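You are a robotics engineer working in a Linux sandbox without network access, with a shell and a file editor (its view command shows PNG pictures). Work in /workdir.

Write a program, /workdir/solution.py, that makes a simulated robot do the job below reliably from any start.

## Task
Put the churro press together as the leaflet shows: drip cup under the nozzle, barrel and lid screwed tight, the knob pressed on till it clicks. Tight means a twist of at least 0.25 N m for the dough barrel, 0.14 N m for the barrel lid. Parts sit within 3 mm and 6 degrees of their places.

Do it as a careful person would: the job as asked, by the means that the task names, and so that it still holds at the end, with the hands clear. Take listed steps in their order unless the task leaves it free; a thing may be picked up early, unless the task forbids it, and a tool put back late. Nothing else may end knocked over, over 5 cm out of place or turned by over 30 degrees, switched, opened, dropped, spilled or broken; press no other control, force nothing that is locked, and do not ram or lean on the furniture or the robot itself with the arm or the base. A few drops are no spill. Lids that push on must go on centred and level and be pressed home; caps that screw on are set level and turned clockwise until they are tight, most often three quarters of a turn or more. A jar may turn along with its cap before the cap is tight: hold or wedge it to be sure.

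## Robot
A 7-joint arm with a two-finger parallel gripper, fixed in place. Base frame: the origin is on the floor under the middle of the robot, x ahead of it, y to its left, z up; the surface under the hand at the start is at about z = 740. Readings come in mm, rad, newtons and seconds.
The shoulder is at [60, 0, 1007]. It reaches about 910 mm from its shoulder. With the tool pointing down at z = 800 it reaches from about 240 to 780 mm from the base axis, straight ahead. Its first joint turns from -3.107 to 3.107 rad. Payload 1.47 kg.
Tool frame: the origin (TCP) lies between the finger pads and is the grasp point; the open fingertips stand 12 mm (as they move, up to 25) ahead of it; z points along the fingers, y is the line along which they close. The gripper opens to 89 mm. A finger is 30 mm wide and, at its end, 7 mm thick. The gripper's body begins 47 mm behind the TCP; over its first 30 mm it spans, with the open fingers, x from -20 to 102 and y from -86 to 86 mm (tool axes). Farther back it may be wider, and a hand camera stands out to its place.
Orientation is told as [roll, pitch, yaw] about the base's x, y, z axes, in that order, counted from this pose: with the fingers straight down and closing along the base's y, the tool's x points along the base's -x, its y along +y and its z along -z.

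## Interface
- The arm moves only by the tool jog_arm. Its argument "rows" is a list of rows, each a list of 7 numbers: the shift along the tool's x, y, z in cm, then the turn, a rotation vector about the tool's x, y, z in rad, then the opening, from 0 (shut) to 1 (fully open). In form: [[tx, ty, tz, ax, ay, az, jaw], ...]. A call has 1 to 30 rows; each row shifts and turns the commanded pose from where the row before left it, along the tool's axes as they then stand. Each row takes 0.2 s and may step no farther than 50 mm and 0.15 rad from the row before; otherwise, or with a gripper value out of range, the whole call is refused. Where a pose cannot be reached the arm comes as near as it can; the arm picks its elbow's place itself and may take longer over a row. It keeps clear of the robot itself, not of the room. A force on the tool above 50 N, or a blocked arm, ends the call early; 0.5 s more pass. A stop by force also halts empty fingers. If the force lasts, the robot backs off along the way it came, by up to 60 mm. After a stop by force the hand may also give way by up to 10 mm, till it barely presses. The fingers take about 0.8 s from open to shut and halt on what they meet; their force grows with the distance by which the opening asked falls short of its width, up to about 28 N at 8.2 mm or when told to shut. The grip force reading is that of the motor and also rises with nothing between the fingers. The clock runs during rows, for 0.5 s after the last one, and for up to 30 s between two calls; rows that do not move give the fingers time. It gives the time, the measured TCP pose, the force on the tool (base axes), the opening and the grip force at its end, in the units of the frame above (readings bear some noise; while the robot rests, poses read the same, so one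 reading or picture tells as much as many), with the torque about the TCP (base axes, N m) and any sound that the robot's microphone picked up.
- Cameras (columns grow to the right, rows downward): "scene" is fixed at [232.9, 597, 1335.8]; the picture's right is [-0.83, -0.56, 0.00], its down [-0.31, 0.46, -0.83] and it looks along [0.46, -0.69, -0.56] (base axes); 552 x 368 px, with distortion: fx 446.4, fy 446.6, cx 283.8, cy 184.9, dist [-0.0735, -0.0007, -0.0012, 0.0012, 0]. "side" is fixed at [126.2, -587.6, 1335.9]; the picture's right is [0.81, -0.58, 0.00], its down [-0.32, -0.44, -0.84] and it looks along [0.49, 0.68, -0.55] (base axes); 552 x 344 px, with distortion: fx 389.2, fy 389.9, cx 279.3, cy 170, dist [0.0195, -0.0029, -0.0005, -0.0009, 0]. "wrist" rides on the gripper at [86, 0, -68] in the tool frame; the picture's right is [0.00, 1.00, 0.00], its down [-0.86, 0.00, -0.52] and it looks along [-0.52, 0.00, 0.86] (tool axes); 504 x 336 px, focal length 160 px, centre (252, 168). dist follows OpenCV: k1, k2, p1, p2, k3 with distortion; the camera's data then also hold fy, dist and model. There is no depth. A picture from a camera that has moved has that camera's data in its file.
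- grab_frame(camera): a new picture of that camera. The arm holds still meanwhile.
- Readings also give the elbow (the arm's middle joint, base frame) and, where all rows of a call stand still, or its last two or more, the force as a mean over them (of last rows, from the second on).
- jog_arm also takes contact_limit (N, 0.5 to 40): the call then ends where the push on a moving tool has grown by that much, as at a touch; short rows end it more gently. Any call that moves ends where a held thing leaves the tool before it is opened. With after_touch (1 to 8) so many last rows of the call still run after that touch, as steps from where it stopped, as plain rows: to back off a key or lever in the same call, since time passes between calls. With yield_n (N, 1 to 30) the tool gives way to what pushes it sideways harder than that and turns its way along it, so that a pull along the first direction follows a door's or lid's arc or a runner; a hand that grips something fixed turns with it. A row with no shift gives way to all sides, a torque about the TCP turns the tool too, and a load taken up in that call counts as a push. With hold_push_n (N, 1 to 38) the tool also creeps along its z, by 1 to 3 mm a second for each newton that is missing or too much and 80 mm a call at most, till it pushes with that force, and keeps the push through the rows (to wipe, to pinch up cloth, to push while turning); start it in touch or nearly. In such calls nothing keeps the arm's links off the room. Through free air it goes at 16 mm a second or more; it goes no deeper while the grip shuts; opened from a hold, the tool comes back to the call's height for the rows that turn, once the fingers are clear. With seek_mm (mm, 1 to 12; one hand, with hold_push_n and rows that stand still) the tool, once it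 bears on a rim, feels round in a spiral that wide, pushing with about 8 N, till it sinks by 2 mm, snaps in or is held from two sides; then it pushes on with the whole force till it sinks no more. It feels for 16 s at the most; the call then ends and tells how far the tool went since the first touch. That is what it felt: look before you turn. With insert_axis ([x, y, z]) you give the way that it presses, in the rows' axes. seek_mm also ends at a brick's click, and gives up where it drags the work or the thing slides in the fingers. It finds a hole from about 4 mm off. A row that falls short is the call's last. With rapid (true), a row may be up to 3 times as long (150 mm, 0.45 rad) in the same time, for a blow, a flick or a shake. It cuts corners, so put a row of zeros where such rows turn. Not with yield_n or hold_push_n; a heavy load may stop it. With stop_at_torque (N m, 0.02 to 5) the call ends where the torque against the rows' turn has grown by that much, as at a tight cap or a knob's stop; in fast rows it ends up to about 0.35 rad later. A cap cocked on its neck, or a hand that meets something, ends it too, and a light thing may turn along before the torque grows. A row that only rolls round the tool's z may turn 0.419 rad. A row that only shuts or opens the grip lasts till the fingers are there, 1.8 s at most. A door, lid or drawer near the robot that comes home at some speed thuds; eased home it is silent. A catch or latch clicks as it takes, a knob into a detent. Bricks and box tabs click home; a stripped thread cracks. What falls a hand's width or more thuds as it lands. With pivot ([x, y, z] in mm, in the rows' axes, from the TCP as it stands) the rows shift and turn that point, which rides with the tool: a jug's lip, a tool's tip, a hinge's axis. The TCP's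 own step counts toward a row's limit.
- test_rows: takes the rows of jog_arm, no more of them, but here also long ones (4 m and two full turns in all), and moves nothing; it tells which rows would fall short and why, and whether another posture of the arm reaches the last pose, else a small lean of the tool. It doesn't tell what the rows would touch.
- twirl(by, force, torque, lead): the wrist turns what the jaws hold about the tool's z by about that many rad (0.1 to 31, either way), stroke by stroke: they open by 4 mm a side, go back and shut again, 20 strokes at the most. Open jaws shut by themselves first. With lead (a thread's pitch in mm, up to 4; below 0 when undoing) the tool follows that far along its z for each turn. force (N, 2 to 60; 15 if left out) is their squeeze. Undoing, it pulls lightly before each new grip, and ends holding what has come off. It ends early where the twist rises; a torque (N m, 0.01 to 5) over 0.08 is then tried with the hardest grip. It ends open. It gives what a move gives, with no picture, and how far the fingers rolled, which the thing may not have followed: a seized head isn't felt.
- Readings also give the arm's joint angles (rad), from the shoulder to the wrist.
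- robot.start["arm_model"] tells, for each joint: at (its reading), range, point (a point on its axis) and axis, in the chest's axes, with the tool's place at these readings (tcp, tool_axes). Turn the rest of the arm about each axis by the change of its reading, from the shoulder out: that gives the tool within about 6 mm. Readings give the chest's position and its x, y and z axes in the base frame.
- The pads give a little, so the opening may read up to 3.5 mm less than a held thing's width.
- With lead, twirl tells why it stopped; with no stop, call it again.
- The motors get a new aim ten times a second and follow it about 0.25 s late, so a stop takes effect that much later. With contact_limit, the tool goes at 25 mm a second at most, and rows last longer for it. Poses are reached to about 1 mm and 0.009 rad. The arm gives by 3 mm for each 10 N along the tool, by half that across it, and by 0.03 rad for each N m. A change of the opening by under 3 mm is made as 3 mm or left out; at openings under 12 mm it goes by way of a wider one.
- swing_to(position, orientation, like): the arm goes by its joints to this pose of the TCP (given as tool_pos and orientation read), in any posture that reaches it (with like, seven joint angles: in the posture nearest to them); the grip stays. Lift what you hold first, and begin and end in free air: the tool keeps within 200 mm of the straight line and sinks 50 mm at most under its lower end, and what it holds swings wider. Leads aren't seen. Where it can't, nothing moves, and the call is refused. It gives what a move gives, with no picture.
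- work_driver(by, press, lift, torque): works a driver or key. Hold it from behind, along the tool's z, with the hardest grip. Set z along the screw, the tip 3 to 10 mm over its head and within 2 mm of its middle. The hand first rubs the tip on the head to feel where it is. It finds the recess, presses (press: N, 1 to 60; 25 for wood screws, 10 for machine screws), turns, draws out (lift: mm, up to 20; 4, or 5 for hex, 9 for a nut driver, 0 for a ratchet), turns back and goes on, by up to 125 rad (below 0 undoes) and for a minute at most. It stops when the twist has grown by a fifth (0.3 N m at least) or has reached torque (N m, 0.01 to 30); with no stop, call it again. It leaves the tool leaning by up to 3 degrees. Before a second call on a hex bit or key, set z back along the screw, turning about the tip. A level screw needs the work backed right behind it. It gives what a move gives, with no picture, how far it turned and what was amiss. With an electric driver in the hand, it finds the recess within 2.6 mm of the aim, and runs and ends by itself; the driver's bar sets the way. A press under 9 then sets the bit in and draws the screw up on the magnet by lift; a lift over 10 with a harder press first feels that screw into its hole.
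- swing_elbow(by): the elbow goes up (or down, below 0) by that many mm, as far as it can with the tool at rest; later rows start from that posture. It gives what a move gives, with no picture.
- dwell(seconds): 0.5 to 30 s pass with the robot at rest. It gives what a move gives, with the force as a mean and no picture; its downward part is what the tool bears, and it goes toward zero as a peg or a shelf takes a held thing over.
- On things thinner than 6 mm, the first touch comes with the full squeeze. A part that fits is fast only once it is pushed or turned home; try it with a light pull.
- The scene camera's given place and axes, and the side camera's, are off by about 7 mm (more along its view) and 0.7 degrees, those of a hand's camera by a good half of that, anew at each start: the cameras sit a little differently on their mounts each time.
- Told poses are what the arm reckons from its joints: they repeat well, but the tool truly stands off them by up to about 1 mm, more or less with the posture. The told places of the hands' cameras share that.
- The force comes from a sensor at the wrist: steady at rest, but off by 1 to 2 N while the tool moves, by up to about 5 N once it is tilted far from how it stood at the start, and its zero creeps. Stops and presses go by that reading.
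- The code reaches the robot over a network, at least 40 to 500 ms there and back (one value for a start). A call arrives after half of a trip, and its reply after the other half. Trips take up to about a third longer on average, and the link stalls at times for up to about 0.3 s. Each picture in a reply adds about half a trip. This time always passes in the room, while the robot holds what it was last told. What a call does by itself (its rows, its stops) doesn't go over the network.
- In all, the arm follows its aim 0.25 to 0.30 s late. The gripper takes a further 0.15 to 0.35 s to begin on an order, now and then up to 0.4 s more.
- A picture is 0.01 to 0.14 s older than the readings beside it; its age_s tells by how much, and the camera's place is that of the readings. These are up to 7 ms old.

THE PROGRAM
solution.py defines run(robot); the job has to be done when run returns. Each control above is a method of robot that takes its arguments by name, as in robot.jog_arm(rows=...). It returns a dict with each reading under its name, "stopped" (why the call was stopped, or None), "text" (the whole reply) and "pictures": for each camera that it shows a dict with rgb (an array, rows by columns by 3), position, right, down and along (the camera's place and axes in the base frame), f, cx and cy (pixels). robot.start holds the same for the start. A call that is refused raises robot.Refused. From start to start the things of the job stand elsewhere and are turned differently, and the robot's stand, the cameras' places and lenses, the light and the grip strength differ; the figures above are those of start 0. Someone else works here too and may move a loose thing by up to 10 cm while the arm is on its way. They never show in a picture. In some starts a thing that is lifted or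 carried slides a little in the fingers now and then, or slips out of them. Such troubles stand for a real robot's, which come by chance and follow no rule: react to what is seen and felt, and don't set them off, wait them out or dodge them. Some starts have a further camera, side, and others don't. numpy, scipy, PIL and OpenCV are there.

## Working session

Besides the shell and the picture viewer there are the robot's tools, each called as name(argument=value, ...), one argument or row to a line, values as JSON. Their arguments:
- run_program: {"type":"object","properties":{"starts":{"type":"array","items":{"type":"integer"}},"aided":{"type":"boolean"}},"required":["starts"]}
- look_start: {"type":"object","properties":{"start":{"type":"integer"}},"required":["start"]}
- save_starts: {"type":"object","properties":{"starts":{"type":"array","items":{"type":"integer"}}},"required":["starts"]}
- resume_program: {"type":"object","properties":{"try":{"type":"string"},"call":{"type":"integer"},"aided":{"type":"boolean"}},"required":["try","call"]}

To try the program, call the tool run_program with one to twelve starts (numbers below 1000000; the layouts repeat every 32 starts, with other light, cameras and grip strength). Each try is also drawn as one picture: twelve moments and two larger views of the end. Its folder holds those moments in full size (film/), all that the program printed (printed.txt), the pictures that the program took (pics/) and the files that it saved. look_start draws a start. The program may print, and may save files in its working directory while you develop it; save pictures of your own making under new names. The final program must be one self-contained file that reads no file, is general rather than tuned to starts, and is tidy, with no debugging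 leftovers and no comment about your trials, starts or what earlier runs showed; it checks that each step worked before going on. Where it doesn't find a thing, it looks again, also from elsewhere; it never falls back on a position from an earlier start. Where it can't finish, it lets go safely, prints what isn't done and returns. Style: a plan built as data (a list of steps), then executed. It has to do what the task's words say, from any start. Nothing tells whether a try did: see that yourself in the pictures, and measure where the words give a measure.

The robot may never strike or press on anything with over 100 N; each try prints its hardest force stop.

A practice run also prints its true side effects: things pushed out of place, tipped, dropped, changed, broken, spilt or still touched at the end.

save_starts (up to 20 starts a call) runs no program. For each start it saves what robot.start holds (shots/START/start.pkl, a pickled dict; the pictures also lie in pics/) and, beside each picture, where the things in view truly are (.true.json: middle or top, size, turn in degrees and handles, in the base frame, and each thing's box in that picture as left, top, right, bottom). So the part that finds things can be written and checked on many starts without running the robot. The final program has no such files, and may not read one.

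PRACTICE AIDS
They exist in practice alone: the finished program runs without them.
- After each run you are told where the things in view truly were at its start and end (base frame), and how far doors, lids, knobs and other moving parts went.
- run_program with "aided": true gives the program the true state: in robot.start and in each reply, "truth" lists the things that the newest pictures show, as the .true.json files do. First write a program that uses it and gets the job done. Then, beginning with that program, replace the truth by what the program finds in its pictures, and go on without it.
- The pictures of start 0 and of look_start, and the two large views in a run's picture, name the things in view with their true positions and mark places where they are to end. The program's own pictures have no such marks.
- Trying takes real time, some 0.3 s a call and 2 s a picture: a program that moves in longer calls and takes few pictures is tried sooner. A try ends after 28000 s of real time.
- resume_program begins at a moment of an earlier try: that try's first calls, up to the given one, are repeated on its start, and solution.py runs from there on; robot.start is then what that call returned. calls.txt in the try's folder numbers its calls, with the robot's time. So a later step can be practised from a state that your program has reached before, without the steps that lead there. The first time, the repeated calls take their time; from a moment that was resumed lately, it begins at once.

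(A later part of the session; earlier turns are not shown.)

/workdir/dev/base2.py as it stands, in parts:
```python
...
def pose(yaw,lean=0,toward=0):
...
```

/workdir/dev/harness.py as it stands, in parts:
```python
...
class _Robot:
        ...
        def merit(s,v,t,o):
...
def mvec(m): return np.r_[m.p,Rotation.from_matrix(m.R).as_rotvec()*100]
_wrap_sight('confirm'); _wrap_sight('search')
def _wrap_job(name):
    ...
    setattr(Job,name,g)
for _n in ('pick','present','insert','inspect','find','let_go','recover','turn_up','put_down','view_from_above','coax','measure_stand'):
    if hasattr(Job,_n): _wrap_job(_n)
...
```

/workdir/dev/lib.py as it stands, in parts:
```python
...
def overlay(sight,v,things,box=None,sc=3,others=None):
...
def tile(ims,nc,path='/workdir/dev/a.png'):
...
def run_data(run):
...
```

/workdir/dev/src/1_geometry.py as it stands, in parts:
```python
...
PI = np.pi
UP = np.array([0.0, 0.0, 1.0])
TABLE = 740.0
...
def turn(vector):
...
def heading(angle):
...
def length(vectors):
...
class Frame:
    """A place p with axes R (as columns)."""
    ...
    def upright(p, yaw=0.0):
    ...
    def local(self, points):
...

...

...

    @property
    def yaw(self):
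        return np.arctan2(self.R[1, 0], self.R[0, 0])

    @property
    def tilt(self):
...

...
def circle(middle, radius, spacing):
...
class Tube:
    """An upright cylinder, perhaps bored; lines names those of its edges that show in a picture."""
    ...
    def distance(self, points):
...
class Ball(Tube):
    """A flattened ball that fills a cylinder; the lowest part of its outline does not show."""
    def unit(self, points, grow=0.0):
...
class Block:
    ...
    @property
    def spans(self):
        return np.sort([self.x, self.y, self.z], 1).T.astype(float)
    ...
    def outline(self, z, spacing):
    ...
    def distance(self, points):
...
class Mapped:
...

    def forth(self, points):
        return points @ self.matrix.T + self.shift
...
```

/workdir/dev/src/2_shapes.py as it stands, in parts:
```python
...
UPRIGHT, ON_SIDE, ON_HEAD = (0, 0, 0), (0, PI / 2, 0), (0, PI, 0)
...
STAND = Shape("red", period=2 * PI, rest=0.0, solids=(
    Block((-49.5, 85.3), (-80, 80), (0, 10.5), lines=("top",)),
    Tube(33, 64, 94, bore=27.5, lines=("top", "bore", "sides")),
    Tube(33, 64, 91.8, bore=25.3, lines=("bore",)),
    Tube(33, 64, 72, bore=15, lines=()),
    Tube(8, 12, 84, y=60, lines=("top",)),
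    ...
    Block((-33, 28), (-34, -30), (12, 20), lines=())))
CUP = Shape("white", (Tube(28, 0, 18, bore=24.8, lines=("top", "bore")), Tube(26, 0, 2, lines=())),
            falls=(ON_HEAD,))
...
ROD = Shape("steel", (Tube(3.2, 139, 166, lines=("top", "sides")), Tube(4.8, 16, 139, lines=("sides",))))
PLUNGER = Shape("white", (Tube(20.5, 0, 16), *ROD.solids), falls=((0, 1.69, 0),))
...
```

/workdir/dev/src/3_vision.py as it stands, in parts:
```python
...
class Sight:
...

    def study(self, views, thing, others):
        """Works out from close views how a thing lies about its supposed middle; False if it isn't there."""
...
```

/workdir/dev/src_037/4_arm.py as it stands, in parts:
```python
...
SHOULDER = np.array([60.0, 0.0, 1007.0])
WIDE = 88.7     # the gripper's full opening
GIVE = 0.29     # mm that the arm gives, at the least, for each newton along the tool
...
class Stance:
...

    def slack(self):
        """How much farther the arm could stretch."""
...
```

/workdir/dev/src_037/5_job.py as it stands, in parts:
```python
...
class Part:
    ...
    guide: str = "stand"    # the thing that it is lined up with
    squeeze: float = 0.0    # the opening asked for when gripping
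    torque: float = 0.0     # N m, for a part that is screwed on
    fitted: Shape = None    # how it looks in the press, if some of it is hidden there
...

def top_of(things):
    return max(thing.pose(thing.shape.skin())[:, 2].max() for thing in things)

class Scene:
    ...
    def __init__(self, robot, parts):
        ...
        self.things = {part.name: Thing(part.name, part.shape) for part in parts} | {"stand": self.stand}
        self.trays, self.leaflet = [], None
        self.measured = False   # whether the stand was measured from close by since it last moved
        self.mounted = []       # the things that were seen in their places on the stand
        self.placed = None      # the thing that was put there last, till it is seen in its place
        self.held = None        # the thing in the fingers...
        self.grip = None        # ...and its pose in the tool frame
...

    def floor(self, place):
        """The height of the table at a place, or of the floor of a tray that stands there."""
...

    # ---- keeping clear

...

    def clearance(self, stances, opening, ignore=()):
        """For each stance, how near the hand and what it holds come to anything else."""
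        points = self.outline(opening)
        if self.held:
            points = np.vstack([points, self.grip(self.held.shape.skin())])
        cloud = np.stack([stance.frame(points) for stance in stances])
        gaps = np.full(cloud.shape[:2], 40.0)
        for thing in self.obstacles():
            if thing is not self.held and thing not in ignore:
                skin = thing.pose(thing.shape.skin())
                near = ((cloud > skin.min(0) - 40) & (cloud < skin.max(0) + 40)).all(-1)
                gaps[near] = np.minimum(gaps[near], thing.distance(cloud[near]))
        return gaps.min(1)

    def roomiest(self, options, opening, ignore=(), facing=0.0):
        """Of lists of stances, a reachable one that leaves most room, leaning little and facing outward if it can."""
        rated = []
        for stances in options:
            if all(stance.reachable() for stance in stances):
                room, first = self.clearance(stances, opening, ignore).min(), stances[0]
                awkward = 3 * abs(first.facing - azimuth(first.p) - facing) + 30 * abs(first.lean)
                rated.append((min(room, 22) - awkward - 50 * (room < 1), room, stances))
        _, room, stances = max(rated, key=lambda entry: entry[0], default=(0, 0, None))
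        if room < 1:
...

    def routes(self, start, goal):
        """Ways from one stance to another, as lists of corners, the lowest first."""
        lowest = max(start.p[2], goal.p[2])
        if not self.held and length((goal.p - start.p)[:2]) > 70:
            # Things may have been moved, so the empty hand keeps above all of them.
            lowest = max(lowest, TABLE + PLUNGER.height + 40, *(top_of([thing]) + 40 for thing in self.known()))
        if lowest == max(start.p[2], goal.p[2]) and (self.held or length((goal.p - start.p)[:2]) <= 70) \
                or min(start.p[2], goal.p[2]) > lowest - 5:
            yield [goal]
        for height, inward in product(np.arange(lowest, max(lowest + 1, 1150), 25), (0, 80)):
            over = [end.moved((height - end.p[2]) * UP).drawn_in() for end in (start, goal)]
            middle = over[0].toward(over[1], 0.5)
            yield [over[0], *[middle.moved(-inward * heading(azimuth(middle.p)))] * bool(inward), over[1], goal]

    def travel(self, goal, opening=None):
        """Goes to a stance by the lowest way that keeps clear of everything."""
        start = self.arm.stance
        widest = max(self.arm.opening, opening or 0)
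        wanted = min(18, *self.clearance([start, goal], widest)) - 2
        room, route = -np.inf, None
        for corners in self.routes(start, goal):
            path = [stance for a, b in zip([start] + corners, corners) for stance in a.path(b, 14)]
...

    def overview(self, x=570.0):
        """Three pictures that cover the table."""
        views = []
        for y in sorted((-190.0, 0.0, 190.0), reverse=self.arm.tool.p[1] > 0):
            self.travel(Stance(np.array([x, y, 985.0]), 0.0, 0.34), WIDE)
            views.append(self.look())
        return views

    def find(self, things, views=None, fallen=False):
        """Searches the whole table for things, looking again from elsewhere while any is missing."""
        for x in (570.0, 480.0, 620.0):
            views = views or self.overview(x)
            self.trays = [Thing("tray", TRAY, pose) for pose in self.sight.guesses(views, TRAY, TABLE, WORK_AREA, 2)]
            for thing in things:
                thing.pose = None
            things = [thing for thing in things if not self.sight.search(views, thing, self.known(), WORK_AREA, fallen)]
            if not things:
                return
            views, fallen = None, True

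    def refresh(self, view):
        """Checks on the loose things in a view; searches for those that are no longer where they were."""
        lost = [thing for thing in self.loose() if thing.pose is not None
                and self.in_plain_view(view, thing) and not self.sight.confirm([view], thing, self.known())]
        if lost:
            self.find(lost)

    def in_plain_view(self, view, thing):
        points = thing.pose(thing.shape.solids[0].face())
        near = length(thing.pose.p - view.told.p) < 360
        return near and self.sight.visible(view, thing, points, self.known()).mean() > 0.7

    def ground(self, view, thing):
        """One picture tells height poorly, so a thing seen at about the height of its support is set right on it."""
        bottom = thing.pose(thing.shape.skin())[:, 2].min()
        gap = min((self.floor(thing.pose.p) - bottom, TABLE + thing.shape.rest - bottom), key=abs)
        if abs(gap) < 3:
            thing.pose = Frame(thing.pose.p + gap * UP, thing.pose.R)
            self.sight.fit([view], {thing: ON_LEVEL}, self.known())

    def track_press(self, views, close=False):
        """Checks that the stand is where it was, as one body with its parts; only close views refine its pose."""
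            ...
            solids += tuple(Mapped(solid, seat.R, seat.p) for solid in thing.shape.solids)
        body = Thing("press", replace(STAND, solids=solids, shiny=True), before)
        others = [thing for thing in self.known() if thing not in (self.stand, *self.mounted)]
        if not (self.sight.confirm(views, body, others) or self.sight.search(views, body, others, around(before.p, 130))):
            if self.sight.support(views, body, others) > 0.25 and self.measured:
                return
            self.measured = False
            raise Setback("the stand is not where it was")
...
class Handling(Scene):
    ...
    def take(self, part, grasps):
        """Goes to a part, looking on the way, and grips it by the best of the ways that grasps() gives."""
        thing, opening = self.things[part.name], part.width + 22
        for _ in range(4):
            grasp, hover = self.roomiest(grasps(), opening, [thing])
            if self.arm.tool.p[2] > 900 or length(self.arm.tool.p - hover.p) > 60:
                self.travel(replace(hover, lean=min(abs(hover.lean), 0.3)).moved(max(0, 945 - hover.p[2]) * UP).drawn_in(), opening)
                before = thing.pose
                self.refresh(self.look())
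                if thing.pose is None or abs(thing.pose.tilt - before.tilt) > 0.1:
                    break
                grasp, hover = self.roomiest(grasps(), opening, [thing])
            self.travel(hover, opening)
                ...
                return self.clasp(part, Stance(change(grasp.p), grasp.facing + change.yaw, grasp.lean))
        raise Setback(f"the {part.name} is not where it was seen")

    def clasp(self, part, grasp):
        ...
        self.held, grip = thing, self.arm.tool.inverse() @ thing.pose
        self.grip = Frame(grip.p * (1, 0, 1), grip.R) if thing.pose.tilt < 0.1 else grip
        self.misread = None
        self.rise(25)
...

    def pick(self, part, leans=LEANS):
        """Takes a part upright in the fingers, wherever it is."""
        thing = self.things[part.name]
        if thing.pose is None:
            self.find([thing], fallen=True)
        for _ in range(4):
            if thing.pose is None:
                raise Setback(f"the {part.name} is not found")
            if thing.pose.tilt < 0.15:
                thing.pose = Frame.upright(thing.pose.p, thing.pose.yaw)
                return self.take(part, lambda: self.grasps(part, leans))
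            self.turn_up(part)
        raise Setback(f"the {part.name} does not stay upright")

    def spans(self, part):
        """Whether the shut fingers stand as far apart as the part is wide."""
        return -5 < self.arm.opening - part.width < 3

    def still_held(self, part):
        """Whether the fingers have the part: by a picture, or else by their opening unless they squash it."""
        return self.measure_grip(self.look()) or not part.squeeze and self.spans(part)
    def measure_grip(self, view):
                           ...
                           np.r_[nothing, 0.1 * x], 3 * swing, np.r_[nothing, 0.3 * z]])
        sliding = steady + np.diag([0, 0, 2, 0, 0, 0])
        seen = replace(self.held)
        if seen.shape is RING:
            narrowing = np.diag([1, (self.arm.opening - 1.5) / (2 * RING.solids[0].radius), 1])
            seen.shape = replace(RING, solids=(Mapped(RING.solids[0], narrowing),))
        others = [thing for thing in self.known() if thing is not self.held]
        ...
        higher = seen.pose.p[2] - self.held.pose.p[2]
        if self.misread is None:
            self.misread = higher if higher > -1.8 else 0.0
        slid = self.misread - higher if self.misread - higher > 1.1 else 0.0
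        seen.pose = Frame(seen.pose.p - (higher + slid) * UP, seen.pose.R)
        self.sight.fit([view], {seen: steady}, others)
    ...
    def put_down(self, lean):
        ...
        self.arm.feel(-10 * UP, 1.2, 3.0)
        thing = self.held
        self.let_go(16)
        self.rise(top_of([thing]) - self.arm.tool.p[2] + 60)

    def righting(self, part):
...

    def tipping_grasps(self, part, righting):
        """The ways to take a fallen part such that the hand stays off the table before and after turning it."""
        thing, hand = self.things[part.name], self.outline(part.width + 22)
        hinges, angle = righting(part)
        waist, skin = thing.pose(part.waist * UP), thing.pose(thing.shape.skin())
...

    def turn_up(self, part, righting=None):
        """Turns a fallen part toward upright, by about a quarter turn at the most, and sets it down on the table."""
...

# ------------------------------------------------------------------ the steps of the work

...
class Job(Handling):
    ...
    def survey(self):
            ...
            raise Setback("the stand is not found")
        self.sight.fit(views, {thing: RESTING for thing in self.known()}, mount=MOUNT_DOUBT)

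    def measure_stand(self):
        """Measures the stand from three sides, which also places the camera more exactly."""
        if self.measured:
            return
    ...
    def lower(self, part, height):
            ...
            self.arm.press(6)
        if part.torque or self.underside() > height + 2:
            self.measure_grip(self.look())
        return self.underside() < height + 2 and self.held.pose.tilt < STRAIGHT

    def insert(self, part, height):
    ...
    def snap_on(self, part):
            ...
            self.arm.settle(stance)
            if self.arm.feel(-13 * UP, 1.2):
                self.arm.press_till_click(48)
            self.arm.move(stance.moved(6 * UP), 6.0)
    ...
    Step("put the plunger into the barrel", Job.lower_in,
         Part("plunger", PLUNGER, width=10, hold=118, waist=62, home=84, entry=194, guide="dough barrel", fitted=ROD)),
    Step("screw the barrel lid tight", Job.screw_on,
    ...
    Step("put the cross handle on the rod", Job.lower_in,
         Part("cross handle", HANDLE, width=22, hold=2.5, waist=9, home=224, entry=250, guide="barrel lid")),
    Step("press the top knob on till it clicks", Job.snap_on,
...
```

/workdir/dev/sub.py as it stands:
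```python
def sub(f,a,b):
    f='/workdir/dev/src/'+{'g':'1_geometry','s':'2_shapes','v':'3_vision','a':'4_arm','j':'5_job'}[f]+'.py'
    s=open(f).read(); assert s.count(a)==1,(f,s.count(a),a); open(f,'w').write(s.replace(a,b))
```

View /workdir/dev/a.png

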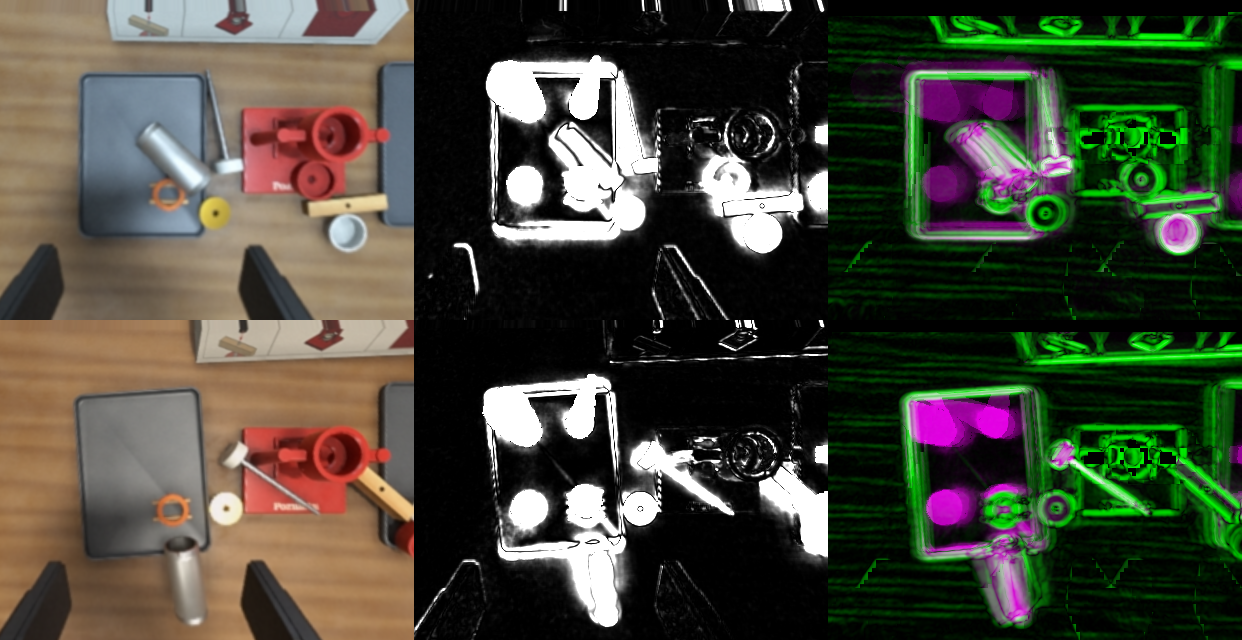

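```bash
cd /workdir && cat > dev/ed.py <<'E'
exec(open('/workdir/dev/sub.py').read())
def cut(f,a,b,new):
    p='/workdir/dev/src/'+{'g':'1_geometry','s':'2_shapes','v':'3_vision','a':'4_arm','j':'5_job'}[f]+'.py'
    s=open(p).read(); i=s.index(a); j=s.index(b,i) if b else len(s); open(p,'w').write(s[:i]+new+s[j:])
sub('s','Tube(26, 0, 2, lines=())','Tube(26, 0, 2, lines=("foot",))')
cut('v','    def study(self',None,'''    def study(self, views, thing, others, gap_under):
        """Works out from close views how a thing lies about its supposed middle; False if it isn't there."""
        shape, others = thing.shape, [other for other in others if other is not thing]
        centre = Frame.upright(-shape.height / 2 * UP)
        extent = length(centre(shape.skin())).max()
        along = thing.pose.R[:, 0 if shape.period else 2]
        yaws = np.arctan2(along[1], along[0]) + np.arange(0, 2 * PI, PI / 4 if extent < 40 else PI)
        lies = [turn(yaw * UP) @ turn(fall) for fall in (UPRIGHT, *shape.falls)
                for yaw in yaws[:None if abs(np.sin(length(fall))) > 0.1 else 1]]
        starts = [(lies[0], np.diag([5, 5, 4, 0, 0, 8]), 1.15)]
        for lie in lies:
            axes = lie.T[1:] if shape.period else lie.T[:2]
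            freedom = np.r_[ANYHOW[:3], np.c_[np.zeros((2, 3)), 8 * axes], np.zeros((1, 6))]
            starts += [(turn(min(8 / extent, 0.3) * axis) @ lie, freedom, 1.0) for axis in (0 * UP, *axes, *-axes)]
        tries = []
        for lie, freedom, favour in starts:
            guess = replace(thing, pose=Frame(thing.middle, lie) @ centre)
            self.fit(views, {guess: freedom}, others, reaches=(7, *WIDE_REACHES, 1.2))
            evidence = np.maximum((self.marks(views, guess, others) - 0.25).sum(), 1e-3)
            tries.append((favour * evidence / (1 + (gap_under(guess) / 6) ** 2), guess))
        best = max(tries, key=lambda entry: entry[0])[1]
        thing.pose = best.pose
        return self.merit(views, best, others) >= SURE
''')
# ---- arm
sub('a','''    def slack(self):''','''    def arm_line(self):
        """Points along the middle of the wrist and the forearm, where these lie lowest."""
        wrist = self.frame((0, 0, -247))
        toward = (SHOULDER - wrist) / length(SHOULDER - wrist)
        return np.array([self.frame((0, 0, -205)), *(wrist + way * toward for way in range(0, 300, 40))])

    def slack(self):''')
sub('a','''WIDE = 88.7 ''','''ARM_RADIUS = 52.0
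WIDE = 88.7 ''')
# ---- scene
sub('j','''def top_of(things):
    return max(thing.pose(thing.shape.skin())[:, 2].max() for thing in things)''','''def top_of(things):
    return max(thing.skin()[:, 2].max() for thing in things)''')
sub('j','''        self.trays, self.leaflet = [], None
''','''        self.trays, self.leaflet = [], None
        self.background = []    # the first views of the table, with the loose things painted out
        self.doubted = set()    # the things that may have fallen and were not yet seen from close by
        self.barred = []        # the places where such a thing seemed to be, but wasn't
''')
cut('j','    def floor(self','    # ---- keeping clear','''    def floor(self, places):
        """The height of the table at some places, or of the tray's floor or the stand's plate that lies there."""
        heights = np.full(np.shape(places)[:-1], TABLE)
        for base, height in [(tray, TRAY_FLOOR) for tray in self.trays] + [(self.stand, STAND.solids[0].top)]:
            (low, high), spot = base.shape.solids[0].spans[:, :2], base.pose.local(places)[..., :2]
            heights = np.where(((spot > low) & (spot < high)).all(-1), TABLE + height, heights)
        return heights

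    def gap_under(self, thing):
        """How far a thing hovers over all that could bear it; below 0 if it is sunk into something."""
        skin = thing.skin()
        gaps = [other.distance(skin).min() for other in self.obstacles() if other.name != thing.name]
        sunk = (skin[:, 2] - self.floor(skin)).min()
        return min(*gaps, sunk if sunk > -3 else np.quantile(skin[:, 2] - self.floor(skin), 0.1))

''')
cut('j','    def clearance(self','    def roomiest','''    def clearance(self, stances, opening, ignore=()):
        """For each stance, how near the arm, the hand and what it holds come to anything else."""
        points = self.outline(opening)
        if self.held:
            points = np.vstack([points, self.grip(self.held.shape.skin())])
        cloud = np.stack([np.vstack([stance.frame(points), stance.arm_line()]) for stance in stances])
        gaps = np.full(cloud.shape[:2], 100.0)
        margin = np.where(np.arange(cloud.shape[1]) < len(points), 0, ARM_RADIUS)
        for thing in self.obstacles():
            if thing is not self.held and thing not in ignore:
                skin, reach = thing.skin(), 40 + margin[:, None]
                near = ((cloud > skin.min(0) - reach) & (cloud < skin.max(0) + reach)).all(-1)
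                gaps[near] = np.minimum(gaps[near], thing.distance(cloud[near]))
        return (gaps - margin).min(1).clip(max=40)

    def first_clear(self, stances, opening):
        """The first of some stances that can be reached and leaves good room."""
        for stance in stances:
            if stance.reachable() and self.clearance([stance], opening)[0] > 12:
                return stance
        raise Setback("there is no room for the hand")

''')
cut('j','    def routes(self','    def travel(self','''    def routes(self, start, goal):
        """Ways from one stance to another, as lists of corners, the simplest first."""
        safe = TABLE
        if not self.held and length((goal.p - start.p)[:2]) > 70:
            # Things may have been moved, so the empty hand keeps above all of them.
            safe = max(TABLE + PLUNGER.height, *(top_of([thing]) for thing in self.known()), TABLE) + 40
        if min(start.p[2], goal.p[2]) > safe - 5:
            yield [goal]
        lowest = max(start.p[2], goal.p[2], safe)
        for out, back, height, inward in product((0, 70), (0, 70), np.arange(lowest, max(lowest + 1, 1150), 25), (0, 80)):
            ends = [self.away_from_press(start, out), self.away_from_press(goal, back)]
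            over = [end.moved((height - end.p[2]) * UP).drawn_in() for end in ends]
            middle = over[0].toward(over[1], 0.5)
            yield [ends[0], over[0], *[middle.moved(-inward * heading(azimuth(middle.p)))] * bool(inward),
                   over[1], *ends[1:] * bool(back), goal]

    def away_from_press(self, stance, by):
        outward = (stance.p - self.stand.pose.p) * (1, 1, 0) if by else UP
        return stance.moved(by * outward / max(length(outward), 1))

''')
sub('j','''        wanted = min(18, *self.clearance([start, goal], widest)) - 2
''','''        ends = self.clearance([start, goal], widest)
        if ends[1] < 0:
            raise Setback("there is no room for the hand")
        wanted = min(18, *ends) - 2
''')
cut('j','    def overview(self','    def refresh(self','''    def overview(self, x=570.0):
        """Three pictures that cover the table."""
        views = []
        for y in sorted((-190.0, 0.0, 190.0), reverse=self.arm.tool.p[1] > 0):
            self.travel(self.first_clear([Stance(np.array([x, y, z]), 0.0, 0.34) for z in (985, 1050)], WIDE), WIDE)
            view = self.look()
            view.earlier = next((first for first in self.background if length(first.told.p - view.told.p) < 6), None)
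            views.append(view)
        return views

    def find(self, things, views=None):
        """Searches the whole table for things, looking again from elsewhere while any is missing.

        They are expected upright in the given views, and anyhow in new ones.
        """
        for x in (570.0, 480.0, 620.0):
            fallen, views = not views, views or self.overview(x)
            self.trays = [Thing("tray", TRAY, pose) for pose in self.sight.guesses(views, TRAY, TABLE, WORK_AREA, 2)]
            for thing in things:
                thing.pose = None
            self.doubted |= set(things if fallen else ())
            things = [thing for thing in things
                      if not self.sight.search(views, thing, self.known(), WORK_AREA, fallen, self.barred)]
            if not things:
                return
            views = None
        self.barred = []

    def examine(self, thing):
        """Looks at a loose thing from three sides to tell how it lies; forgets its place if it isn't there."""
        middle, top, views = thing.middle, top_of([thing]), []
        lowest = 55 + length((thing.skin() - middle)[:, :2]).max()
        for side in (-1.3, 0, 1.3):
            facings = azimuth(middle) + side + np.array([0, -0.6, 0.6])
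            stances = [Stance(np.r_[middle[:2], top + lowest + lift] - back * heading(facing), facing).drawn_in()
                       for lift, back, facing in product((0, 60, 140, 220), (25, -25), facings)]
            self.travel(self.first_clear(stances, WIDE), WIDE)
            views.append(self.look())
        self.doubted.discard(thing)
        if not self.sight.study(views, thing, self.known(), self.gap_under):
            thing.pose, self.barred = None, self.barred + [middle]

''')
cut('j','    def ground(self','    def track_press','''    def ground(self, view, thing):
        """One picture tells height poorly, so a thing seen at about the height of its support is set right on it."""
        bottom = thing.skin()[:, 2].min()
        gap = min((self.floor(thing.middle) - bottom, TABLE + thing.shape.rest - bottom), key=abs)
        if abs(gap) < 3:
            thing.pose = Frame(thing.pose.p + gap * UP, thing.pose.R)
            self.sight.fit([view], {thing: ON_LEVEL}, self.known())

''')
sub('j','''        body = Thing("press", replace(STAND, solids=solids, shiny=True), before)
        others = [thing for thing in self.known() if thing not in (self.stand, *self.mounted)]
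        if not (self.sight.confirm(views, body, others) or self.sight.search(views, body, others, around(before.p, 130))):
            if self.sight.support(views, body, others) > 0.25 and self.measured:
                return
''','''        body = Thing("press", replace(STAND, solids=solids, shiny=True), before)
        others = [thing for thing in self.known() if thing not in (self.stand, *self.mounted)]
        if not (self.sight.confirm(views, body, others) or self.sight.search(views, body, others, around(before.p, 130))):
            if self.sight.support(views, body, others) > 0.2 and self.measured:
                return
''')
sub('g','''    def forth(self, points):''','''    @property
    def top(self):
        return self.skin()[:, 2].max()

    def forth(self, points):''')
# ---- handling
sub('j','''                self.travel(replace(hover, lean=min(abs(hover.lean), 0.3)).moved(max(0, 945 - hover.p[2]) * UP).drawn_in(), opening)
                before = thing.pose
                self.refresh(self.look())
                if thing.pose is None or abs(thing.pose.tilt - before.tilt) > 0.1:
                    break
''','''                above = replace(hover, lean=min(abs(hover.lean), 0.3))
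                self.travel(self.first_clear([above.moved(max(0, height - hover.p[2]) * UP).drawn_in()
                                              for height in (945, 1050, 1120)], opening), opening)
                self.refresh(self.look())
                if thing.pose is None or thing in self.doubted:
                    return
''')
sub('j','''        """Goes to a part, looking on the way, and grips it by the best of the ways that grasps() gives."""
        thing, opening = self.things[part.name], part.width + 22
        for _ in range(4):''','''        """Goes to a part and grips it by the best of the ways that grasps() gives, unless it isn't seen there."""
        thing, opening = self.things[part.name], part.width + 22
        for _ in range(3):''')
sub('j','''        raise Setback(f"the {part.name} is not where it was seen")
''','''        self.doubted.add(thing)
''')
sub('j','''        self.grip = Frame(grip.p * (1, 0, 1), grip.R) if thing.pose.tilt < 0.1 else grip
''','''        self.grip = Frame(grip.p - grip(part.waist * UP) * (0, 1, 0), grip.R)
''')
cut('j','    def pick(self','    def spans(self','''    def pick(self, part, leans=LEANS):
        """Takes a part upright in the fingers, wherever it is and however it lies."""
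        thing = self.things[part.name]
        for _ in range(12):
            if thing.pose is None:
                self.find([thing])
            if thing.pose is None:
                raise Setback(f"the {part.name} is not found")
            if thing in self.doubted:
                self.examine(thing)
            elif thing.pose.tilt > 0.12:
                self.turn_up(part)
            else:
                thing.pose = Frame.upright(thing.middle - part.shape.height / 2 * UP, thing.pose.yaw)
                self.take(part, lambda: self.grasps(part, leans))
                if self.held:
                    return
        raise Setback(f"the {part.name} can't be taken upright")

''')
sub('j','''        sliding = steady + np.diag([0, 0, 2, 0, 0, 0])
        seen = replace(self.held)
''','''        sliding = steady + np.diag([0, 0, 2, 0, 0, 0])
        seen = replace(self.held)
        if seen.shape.faint:
            sliding[0] = 0
''')
sub('j','''        if self.misread is None:
            self.misread = higher if higher > -1.8 else 0.0
        slid = self.misread - higher if self.misread - higher > 1.1 else 0.0
''','''        if self.misread is None:
            self.misread = higher if higher > -1.8 and not seen.shape.faint else 0.0
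        slid = self.misread - higher if self.misread - higher > (2.0 if seen.shape.faint else 1.1) else 0.0
''')
cut('j','    def turn_up(self','# ------------------------------------------------------------------ the steps','''    def turn_up(self, part):
        """Turns a fallen part toward upright, by about a quarter turn at the most, and sets it down on the table."""
        self.take(part, lambda: self.tipping_grasps(part))
        if self.held:
            hinges, angle = self.righting(part)
            sense = np.sign(hinges[0] @ self.arm.tool.R[:, 1]) if len(hinges) == 1 else -np.sign(self.arm.stance.lean - 0.3)
            self.put_down(self.arm.stance.lean + sense * angle)


''')
sub('j','def tipping_grasps(self, part, righting):','def tipping_grasps(self, part):')
sub('j','hinges, angle = righting(part)','hinges, angle = self.righting(part)')
sub('j','''        thing = self.held
        self.let_go(16)
''','''        thing = self.held
        self.doubted.add(thing)
        self.let_go(16)
''')
sub('j','''        self.sight.fit(views, {thing: RESTING for thing in self.known()}, mount=MOUNT_DOUBT)
''','''        self.sight.fit(views, {thing: RESTING for thing in self.known()}, mount=MOUNT_DOUBT)
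        for view in views:
            self.sight.blot(view, [thing for thing in self.known() if thing is not self.stand])
        self.background = views
''')
# ---- insertion
sub('j','''    squeeze: float = 0.0    # the opening asked for when gripping
''','''    play: float = 2.0       # how far short of its place it may be let go
    squeeze: float = 0.0    # the opening asked for when gripping
''')
sub('j','''        if part.torque or self.underside() > height + 2:
            self.measure_grip(self.look())
        return self.underside() < height + 2 and self.held.pose.tilt < STRAIGHT
''','''        if part.torque or self.underside() > height + part.play:
            self.measure_grip(self.look())
        return self.underside() < height + part.play and self.held.pose.tilt < STRAIGHT * part.play / 2
''')
sub('j','guide="dough barrel", fitted=ROD)','guide="dough barrel", play=9,\n              fitted=ROD)')
sub('j','entry=250, guide="barrel lid")','entry=250, guide="barrel lid", play=8)')
sub('j','''            if self.arm.feel(-13 * UP, 1.2):
                self.arm.press_till_click(48)''','''            if self.arm.feel(-13 * UP, 1.2) and self.arm.tool.p[2] < stance.p[2] - 2.5:
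                self.arm.press_till_click(48)''')
E
python dev/ed.py && sed -i "s/'view_from_above'/'examine','take'/; s/_wrap_sight('confirm'); _wrap_sight('search')/_wrap_sight('confirm'); _wrap_sight('search'); _wrap_sight('study')/" dev/harness.py && grep -n "pose(thing.shape.skin())\|pose(self.held.shape.skin())\|fallen=True" dev/src/*.py; python dev/grip.py 037 knob; cat dev/exp.sh
```

```text
dev/src/5_job.py:413:        bottom = self.held.pose(self.held.shape.skin())[:, 2].min()
dev/src/5_job.py:436:        waist, skin = thing.pose(part.waist * UP), thing.pose(thing.shape.skin())
top knob       n7 mean[-0.84  0.12 -0.79] sd[1.07 0.42 1.13] max[3.25 0.96 3.39]
     037_start9 lean0.24 [57 [-4.   0.2 -3.4] t2/0 h19] [58 [-2.4  0.4 -3.7] t0/0 h19] [59 [-3.3  1.  -3.4] t2/1 h19]
#!/bin/bash
# usage: dev/exp.sh file.py  -> clean + file (defines run) + harness
cd /workdir; cat dev/src/[0-9]*.py $1 dev/harness.py > solution.py
```

```bash
cd /workdir && awk '/== present top knob/{f=1} f' runs/037_start9/log.txt | grep -v '^#.*jog_[0-9]* *t.*o\(88\|48\)' | head -22 | cut -c1-220; cat > dev/t2.py <<'E'
exec(open('/workdir/dev/lib.py').read())
ims=[]
for run,ks in (('037_start9',(56,57,58,59)),('037_start2',(60,61,62,63)),('037_start4',(55,56,57,58))):
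    V,F=run_data(run)
    for k in ks:
        f=[f for f in F if f['k']==k and f['name']=='top knob']
        if not f: f=[f for f in F if f['k']==k]
        f=f[0]; v=V[k]; t=[t for t in v.truth if t['name']=='top knob'][0]; th=Thing('k',KNOB,Frame.upright(np.array(t['centre'])-12.15*UP)); S=f['S']
        p=v.pixels(S.camera(v),th.middle); v.raw=(255*(v.raw/255.)**.55).astype(np.uint8)
        ims.append(overlay(S,v,[th],(p[0]-32,p[1]-32,p[0]+32,p[1]+32),5.5)[:345,:345])
tile(ims,4)
E
python dev/t2.py
```

```text
== present top knob
== pick top knob
#219 PIC 55
     confirm top knob ok 0.50/0.80 [ 726.1 -370.7  741.9] y0.0 tilt0.0 d[-0.9 -1.1 -0. ] err[-0.9 -0.7 -2. ] true[727.0, -370.0, 756.0] y-90 tilt0
#221 PIC 56
     confirm top knob ok 0.40/0.86 [ 724.2 -371.2  741.7] y-0.0 tilt0.0 d[-1.9 -0.5 -0.2] err[-2.8 -1.2 -2.2] true[727.0, -370.0, 756.0] y-90 tilt0
#223 jog_9 {'contact_limit': 5.0} t511.5 [717.1, -370.1, 774.3] [-0.004, 0.243, 3.032] F[-0.2, 0.1, 0.2] o48.8 g0.1  
#224 jog_1  t513.1 [717.1, -370.2, 774.8] [-0.004, 0.245, 3.032] F[-0.18, 0.15, 0.19] o25.7 g27.7  
#225 jog_4  t514.8 [717.1, -370.0, 800.3] [0.004, 0.241, 3.033] F[-0.1, 0.1, 0.3] o25.7 g27.8  
#226 PIC 57
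     confirm top knob ok 0.42/0.75 0.42/0.75 0.39/0.75 0.41/0.76 0.31/0.79 [ 723.7 -370.9  767.3] y-6.2 tilt0.9 d[ 1.  -0.1 -1.7] err[-3.1  0.2 -1.5] true[727.0, -371.0, 781.0] y-90 tilt0
#227 jog_10  t518.3 [677.6, -349.4, 1045.5] [-0.003, 0.241, 3.03] F[0.0, -0.2, -0.1] o25.7 g27.8  
#228 jog_10  t521.2 [638.5, -108.6, 1045.4] [0.004, 0.246, 2.958] F[0.0, 0.2, 0.2] o25.7 g28.1  
#229 jog_2  t522.4 [639.0, -110.5, 1045.5] [-0.002, 0.239, 2.948] F[-0.1, 0.2, 0.1] o25.7 g28.4  
#230 PIC 58
     confirm top knob ok 0.72/0.58 0.65/0.59 0.62/0.60 0.42/0.63 0.28/0.59 [ 648.2 -112.4 1015.6] y-11.0 tilt1.0 d[ 0.8 -0.2  0.9] err[ 0.4 -0.4  0.7] true[648.0, -112.0, 1027.0] y-94 tilt0
     confirm press ok 0.64/0.36 [ 667.2 -115.2  739.8] y12.0 tilt0.0 d[-0.3  0.  -0.2] err[-0.2 -0.4 -0.2] true[685.0, -111.0, 787.0] y102 tilt0
#231 jog_4  t524.6 [658.8, -113.3, 1027.5] [0.0, 0.265, 2.957] F[0.0, 0.3, -0.1] o25.7 g28.0  
#232 PIC 59
     confirm top knob ok 0.64/0.59 0.57/0.60 0.52/0.62 0.26/0.58 0.28/0.52 [ 668.6 -115.8  998. ] y-10.6 tilt0.3 d[ 0.4 -0.1  0.9] err[-0.4 -0.7  1.2] true[669.0, -115.0, 1009.0] y-94 tilt1
#233 jog_2  t526.4 [658.9, -113.5, 1023.1] [0.0, 0.265, 2.957] F[-0.2, -0.1, 0.1] o25.7 g28.0  
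== insert top knob
```

View /workdir/dev/a.png

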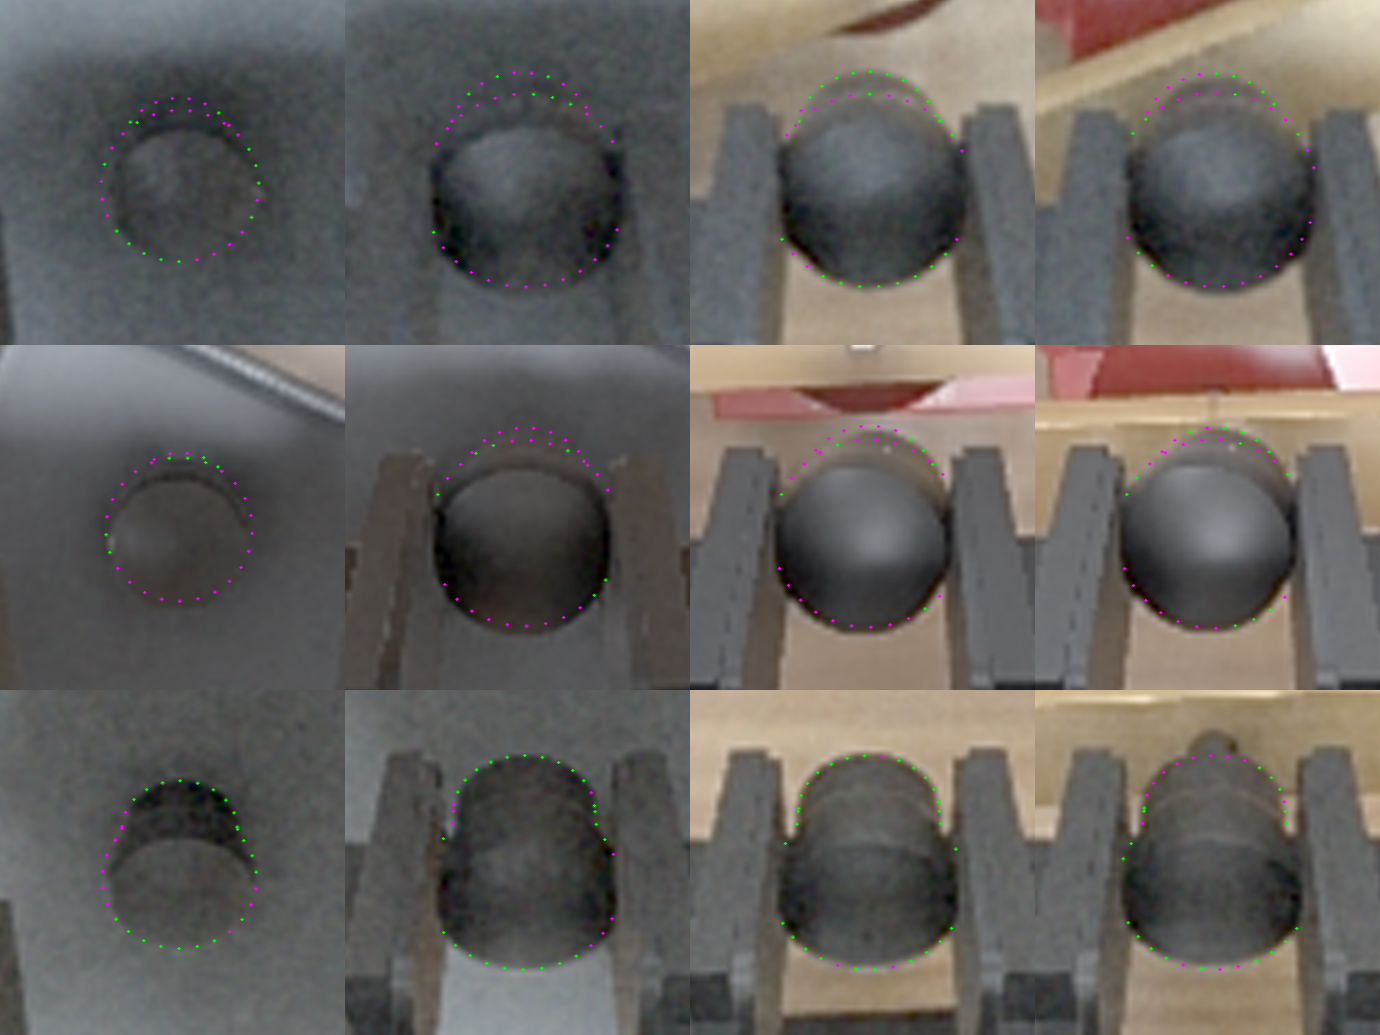

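```bash
cd /workdir && cat > dev/t2.py <<'E'
exec(open('/workdir/dev/lib.py').read())
D=[]
for d in sorted(glob.glob('runs/037*')+glob.glob('runs/030*')):
    V,F=run_data(d.split('/')[1])
    for f in F:
        if f['name']=='top knob' and f['kind']=='confirm' and len(f['views'])==1:
            v=f['views'][0]; t=[t for t in v.truth if t['name']=='top knob']
            if t and t[0]['tilt']<2 and length(v.tool.p-t[0]['centre'])<70 and length(f['T']['top knob'].middle-t[0]['centre'])<10:
                c=np.array(t[0]['centre'],float)
                if abs(c[2]-756)<1: c[2]=756.15
                D.append((f['S'],v,c,d[5:]))
print(len(D))
def edges(self, eye, spacing):
    e, half = self.unit(eye), (self.top - self.bottom) / 2
    axes = Rotation.align_vectors([e], [UP])[0].as_matrix().T * (self.radius, self.radius, half)
    points, tangents = circle(UP / length(e), np.sqrt(1 - length(e) ** -2), spacing / self.radius)
    shows = points @ axes[:, 2] > CUT * half
    return [(points[shows] @ axes + (self.top - half) * UP, tangents[shows] @ axes)]+[circle((self.top-half)*UP,self.radius,spacing)]*EQ
Ball.edges=edges
def score(r,he,top,rf,hf,verbose=False):
    sh=replace(KNOB,solids=(Ball(r,2*he-top,top),Tube(rf,0,hf,lines=LINES))); out=[]
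    for S,v,c,run in D:
        g=Thing('k',sh,Frame.upright(c-12.15*UP)); S.fit([v],{g:ON_LEVEL},reaches=(5,3.5,2.2,1.5,1.2)); y=v.tool.R[:,1]; f=np.cross(y,UP); f*=np.sign(f@v.tool.R[:,0])
        out.append((S.support([v],g),(g.pose(12.15*UP)-c)@f,c[2]<760,v.tool.R[2,0]))
    o=np.array(out); h=o[:,2]>0
    if verbose: print('   tray',o[h][:,[0,1,3]].round(2).tolist())
    return f"sup {o[:,0].mean():.3f} tray {o[h,0].mean():.2f} fwd tray {o[h,1].mean():.2f}±{o[h,1].std():.2f} held {o[~h,1].mean():.2f}±{o[~h,1].std():.2f}"
LINES=('foot','sides'); CUT,EQ=-.27,0; print('old',score(13.3,15.45,24.3,10.8,8.4))
CUT,EQ=0,1
for he in (14,15,16,17):
  for r in (12.6,13,13.3): print(he,r,score(r,he,24.3,10.8,7))
E
python dev/t2.py
```

```text
56
old sup 0.675 tray 0.59 fwd tray -0.17±0.74 held -0.13±0.70
14 12.6 sup 0.522 tray 0.57 fwd tray -0.75±1.33 held -0.38±0.99
14 13 sup 0.545 tray 0.55 fwd tray -0.61±0.87 held -0.38±0.84
14 13.3 sup 0.545 tray 0.54 fwd tray -0.53±0.84 held -0.31±0.81
15 12.6 sup 0.531 tray 0.58 fwd tray -0.64±1.23 held -0.42±0.86
15 13 sup 0.576 tray 0.58 fwd tray -0.34±0.78 held -0.31±0.74
15 13.3 sup 0.590 tray 0.55 fwd tray -0.22±0.77 held -0.17±0.74
16 12.6 sup 0.570 tray 0.59 fwd tray -0.50±1.10 held -0.29±0.78
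16 13 sup 0.619 tray 0.60 fwd tray -0.11±0.63 held -0.17±0.66
16 13.3 sup 0.617 tray 0.55 fwd tray 0.01±0.71 held 0.01±0.70
17 12.6 sup 0.622 tray 0.59 fwd tray -0.33±1.09 held -0.12±0.68
17 13 sup 0.637 tray 0.59 fwd tray 0.16±0.59 held 0.06±0.62
17 13.3 sup 0.592 tray 0.51 fwd tray 0.25±0.59 held 0.25±0.65
```

```bash
cd /workdir && python - <<'E'
s=open('dev/t2.py').read(); s=s[:s.index("CUT,EQ=0,1")]
s+='''
CUT,EQ=0,1
import itertools
G=list(product((16.5,17.3,18),(12.8,13.05),(24,24.8),(10.8,),(7,)))+list(product((17.3,),(13,),(24.3,),(10.4,10.8,11.2),(5,12,16)))
for g in G[int(sys.argv[1])::2]: print(g,score(*g))
'''
open('dev/t2.py','w').write(s)
E
(python dev/t2.py 0 > /tmp/o1 & python dev/t2.py 1 > /tmp/o2; wait); sort /tmp/o1 /tmp/o2
```

```text
(16.5, 12.8, 24, 10.8, 7) sup 0.403 tray 0.31 fwd tray 0.93±0.67 held 1.03±0.91
(16.5, 12.8, 24.8, 10.8, 7) sup 0.383 tray 0.31 fwd tray 1.03±0.76 held 1.40±0.86
(16.5, 13.05, 24, 10.8, 7) sup 0.395 tray 0.30 fwd tray 1.00±0.68 held 1.09±0.92
(16.5, 13.05, 24.8, 10.8, 7) sup 0.379 tray 0.30 fwd tray 1.12±0.69 held 1.45±0.86
(17.3, 12.8, 24, 10.8, 7) sup 0.366 tray 0.28 fwd tray 0.66±1.03 held 1.71±0.79
(17.3, 12.8, 24.8, 10.8, 7) sup 0.377 tray 0.27 fwd tray 0.63±1.13 held 1.94±0.95
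(17.3, 13, 24.3, 10.4, 12) sup 0.368 tray 0.27 fwd tray 0.74±1.06 held 1.76±0.95
(17.3, 13, 24.3, 10.4, 16) sup 0.368 tray 0.27 fwd tray 0.74±1.06 held 1.76±0.95
(17.3, 13, 24.3, 10.4, 5) sup 0.368 tray 0.27 fwd tray 0.74±1.06 held 1.76±0.95
(17.3, 13, 24.3, 10.8, 12) sup 0.358 tray 0.27 fwd tray 0.71±1.05 held 1.74±0.95
(17.3, 13, 24.3, 10.8, 16) sup 0.358 tray 0.27 fwd tray 0.71±1.05 held 1.74±0.95
(17.3, 13, 24.3, 10.8, 5) sup 0.358 tray 0.27 fwd tray 0.71±1.05 held 1.74±0.95
(17.3, 13, 24.3, 11.2, 12) sup 0.347 tray 0.27 fwd tray 0.54±1.03 held 1.64±0.96
(17.3, 13, 24.3, 11.2, 16) sup 0.347 tray 0.27 fwd tray 0.54±1.03 held 1.64±0.96
(17.3, 13, 24.3, 11.2, 5) sup 0.347 tray 0.27 fwd tray 0.54±1.03 held 1.64±0.96
(17.3, 13.05, 24, 10.8, 7) sup 0.360 tray 0.27 fwd tray 0.71±1.05 held 1.67±0.97
(17.3, 13.05, 24.8, 10.8, 7) sup 0.358 tray 0.27 fwd tray 0.78±1.13 held 1.88±1.16
(18, 12.8, 24, 10.8, 7) sup 0.349 tray 0.25 fwd tray -0.26±1.18 held 1.81±1.09
(18, 12.8, 24.8, 10.8, 7) sup 0.349 tray 0.25 fwd tray -0.25±1.16 held 1.94±1.16
(18, 13.05, 24, 10.8, 7) sup 0.336 tray 0.25 fwd tray -0.07±1.19 held 1.80±1.12
(18, 13.05, 24.8, 10.8, 7) sup 0.346 tray 0.25 fwd tray -0.17±1.19 held 1.84±1.36
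56
56
old sup 0.675 tray 0.59 fwd tray -0.17±0.74 held -0.13±0.70
old sup 0.675 tray 0.59 fwd tray -0.17±0.74 held -0.13±0.70
```

```bash
cd /workdir && sed -i 's/print(g,score(\*g))/print(g,score(g[1],g[0],*g[2:]))/' dev/t2.py && (python dev/t2.py 0 > /tmp/o1 & python dev/t2.py 1 > /tmp/o2; wait); sort /tmp/o1 /tmp/o2 | head -21
```

```text
(16.5, 12.8, 24, 10.8, 7) sup 0.613 tray 0.60 fwd tray -0.31±0.89 held -0.18±0.66
(16.5, 12.8, 24.8, 10.8, 7) sup 0.632 tray 0.59 fwd tray -0.26±0.92 held -0.06±0.63
(16.5, 13.05, 24, 10.8, 7) sup 0.628 tray 0.59 fwd tray -0.00±0.65 held -0.08±0.64
(16.5, 13.05, 24.8, 10.8, 7) sup 0.628 tray 0.58 fwd tray 0.07±0.64 held 0.05±0.62
(17.3, 12.8, 24, 10.8, 7) sup 0.645 tray 0.59 fwd tray -0.00±0.82 held 0.01±0.64
(17.3, 12.8, 24.8, 10.8, 7) sup 0.637 tray 0.59 fwd tray 0.17±0.65 held 0.12±0.62
(17.3, 13, 24.3, 10.4, 12) sup 0.601 tray 0.57 fwd tray 0.26±0.80 held 0.40±0.65
(17.3, 13, 24.3, 10.4, 16) sup 0.601 tray 0.57 fwd tray 0.27±0.81 held 0.40±0.65
(17.3, 13, 24.3, 10.4, 5) sup 0.604 tray 0.58 fwd tray 0.27±0.80 held 0.40±0.65
(17.3, 13, 24.3, 10.8, 12) sup 0.627 tray 0.57 fwd tray 0.23±0.58 held 0.14±0.62
(17.3, 13, 24.3, 10.8, 16) sup 0.627 tray 0.57 fwd tray 0.22±0.58 held 0.14±0.62
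(17.3, 13, 24.3, 10.8, 5) sup 0.634 tray 0.58 fwd tray 0.22±0.58 held 0.14±0.62
(17.3, 13, 24.3, 11.2, 12) sup 0.569 tray 0.52 fwd tray -0.04±0.53 held -0.13±0.60
(17.3, 13, 24.3, 11.2, 16) sup 0.568 tray 0.52 fwd tray -0.05±0.52 held -0.13±0.60
(17.3, 13, 24.3, 11.2, 5) sup 0.569 tray 0.50 fwd tray -0.16±0.48 held -0.14±0.60
(17.3, 13.05, 24, 10.8, 7) sup 0.631 tray 0.57 fwd tray 0.23±0.58 held 0.11±0.63
(17.3, 13.05, 24.8, 10.8, 7) sup 0.608 tray 0.56 fwd tray 0.28±0.58 held 0.24±0.61
(18, 12.8, 24, 10.8, 7) sup 0.637 tray 0.58 fwd tray 0.32±0.59 held 0.20±0.62
(18, 12.8, 24.8, 10.8, 7) sup 0.611 tray 0.56 fwd tray 0.36±0.58 held 0.31±0.61
(18, 13.05, 24, 10.8, 7) sup 0.600 tray 0.54 fwd tray 0.39±0.58 held 0.29±0.60
(18, 13.05, 24.8, 10.8, 7) sup 0.562 tray 0.52 fwd tray 0.41±0.58 held 0.43±0.61
```

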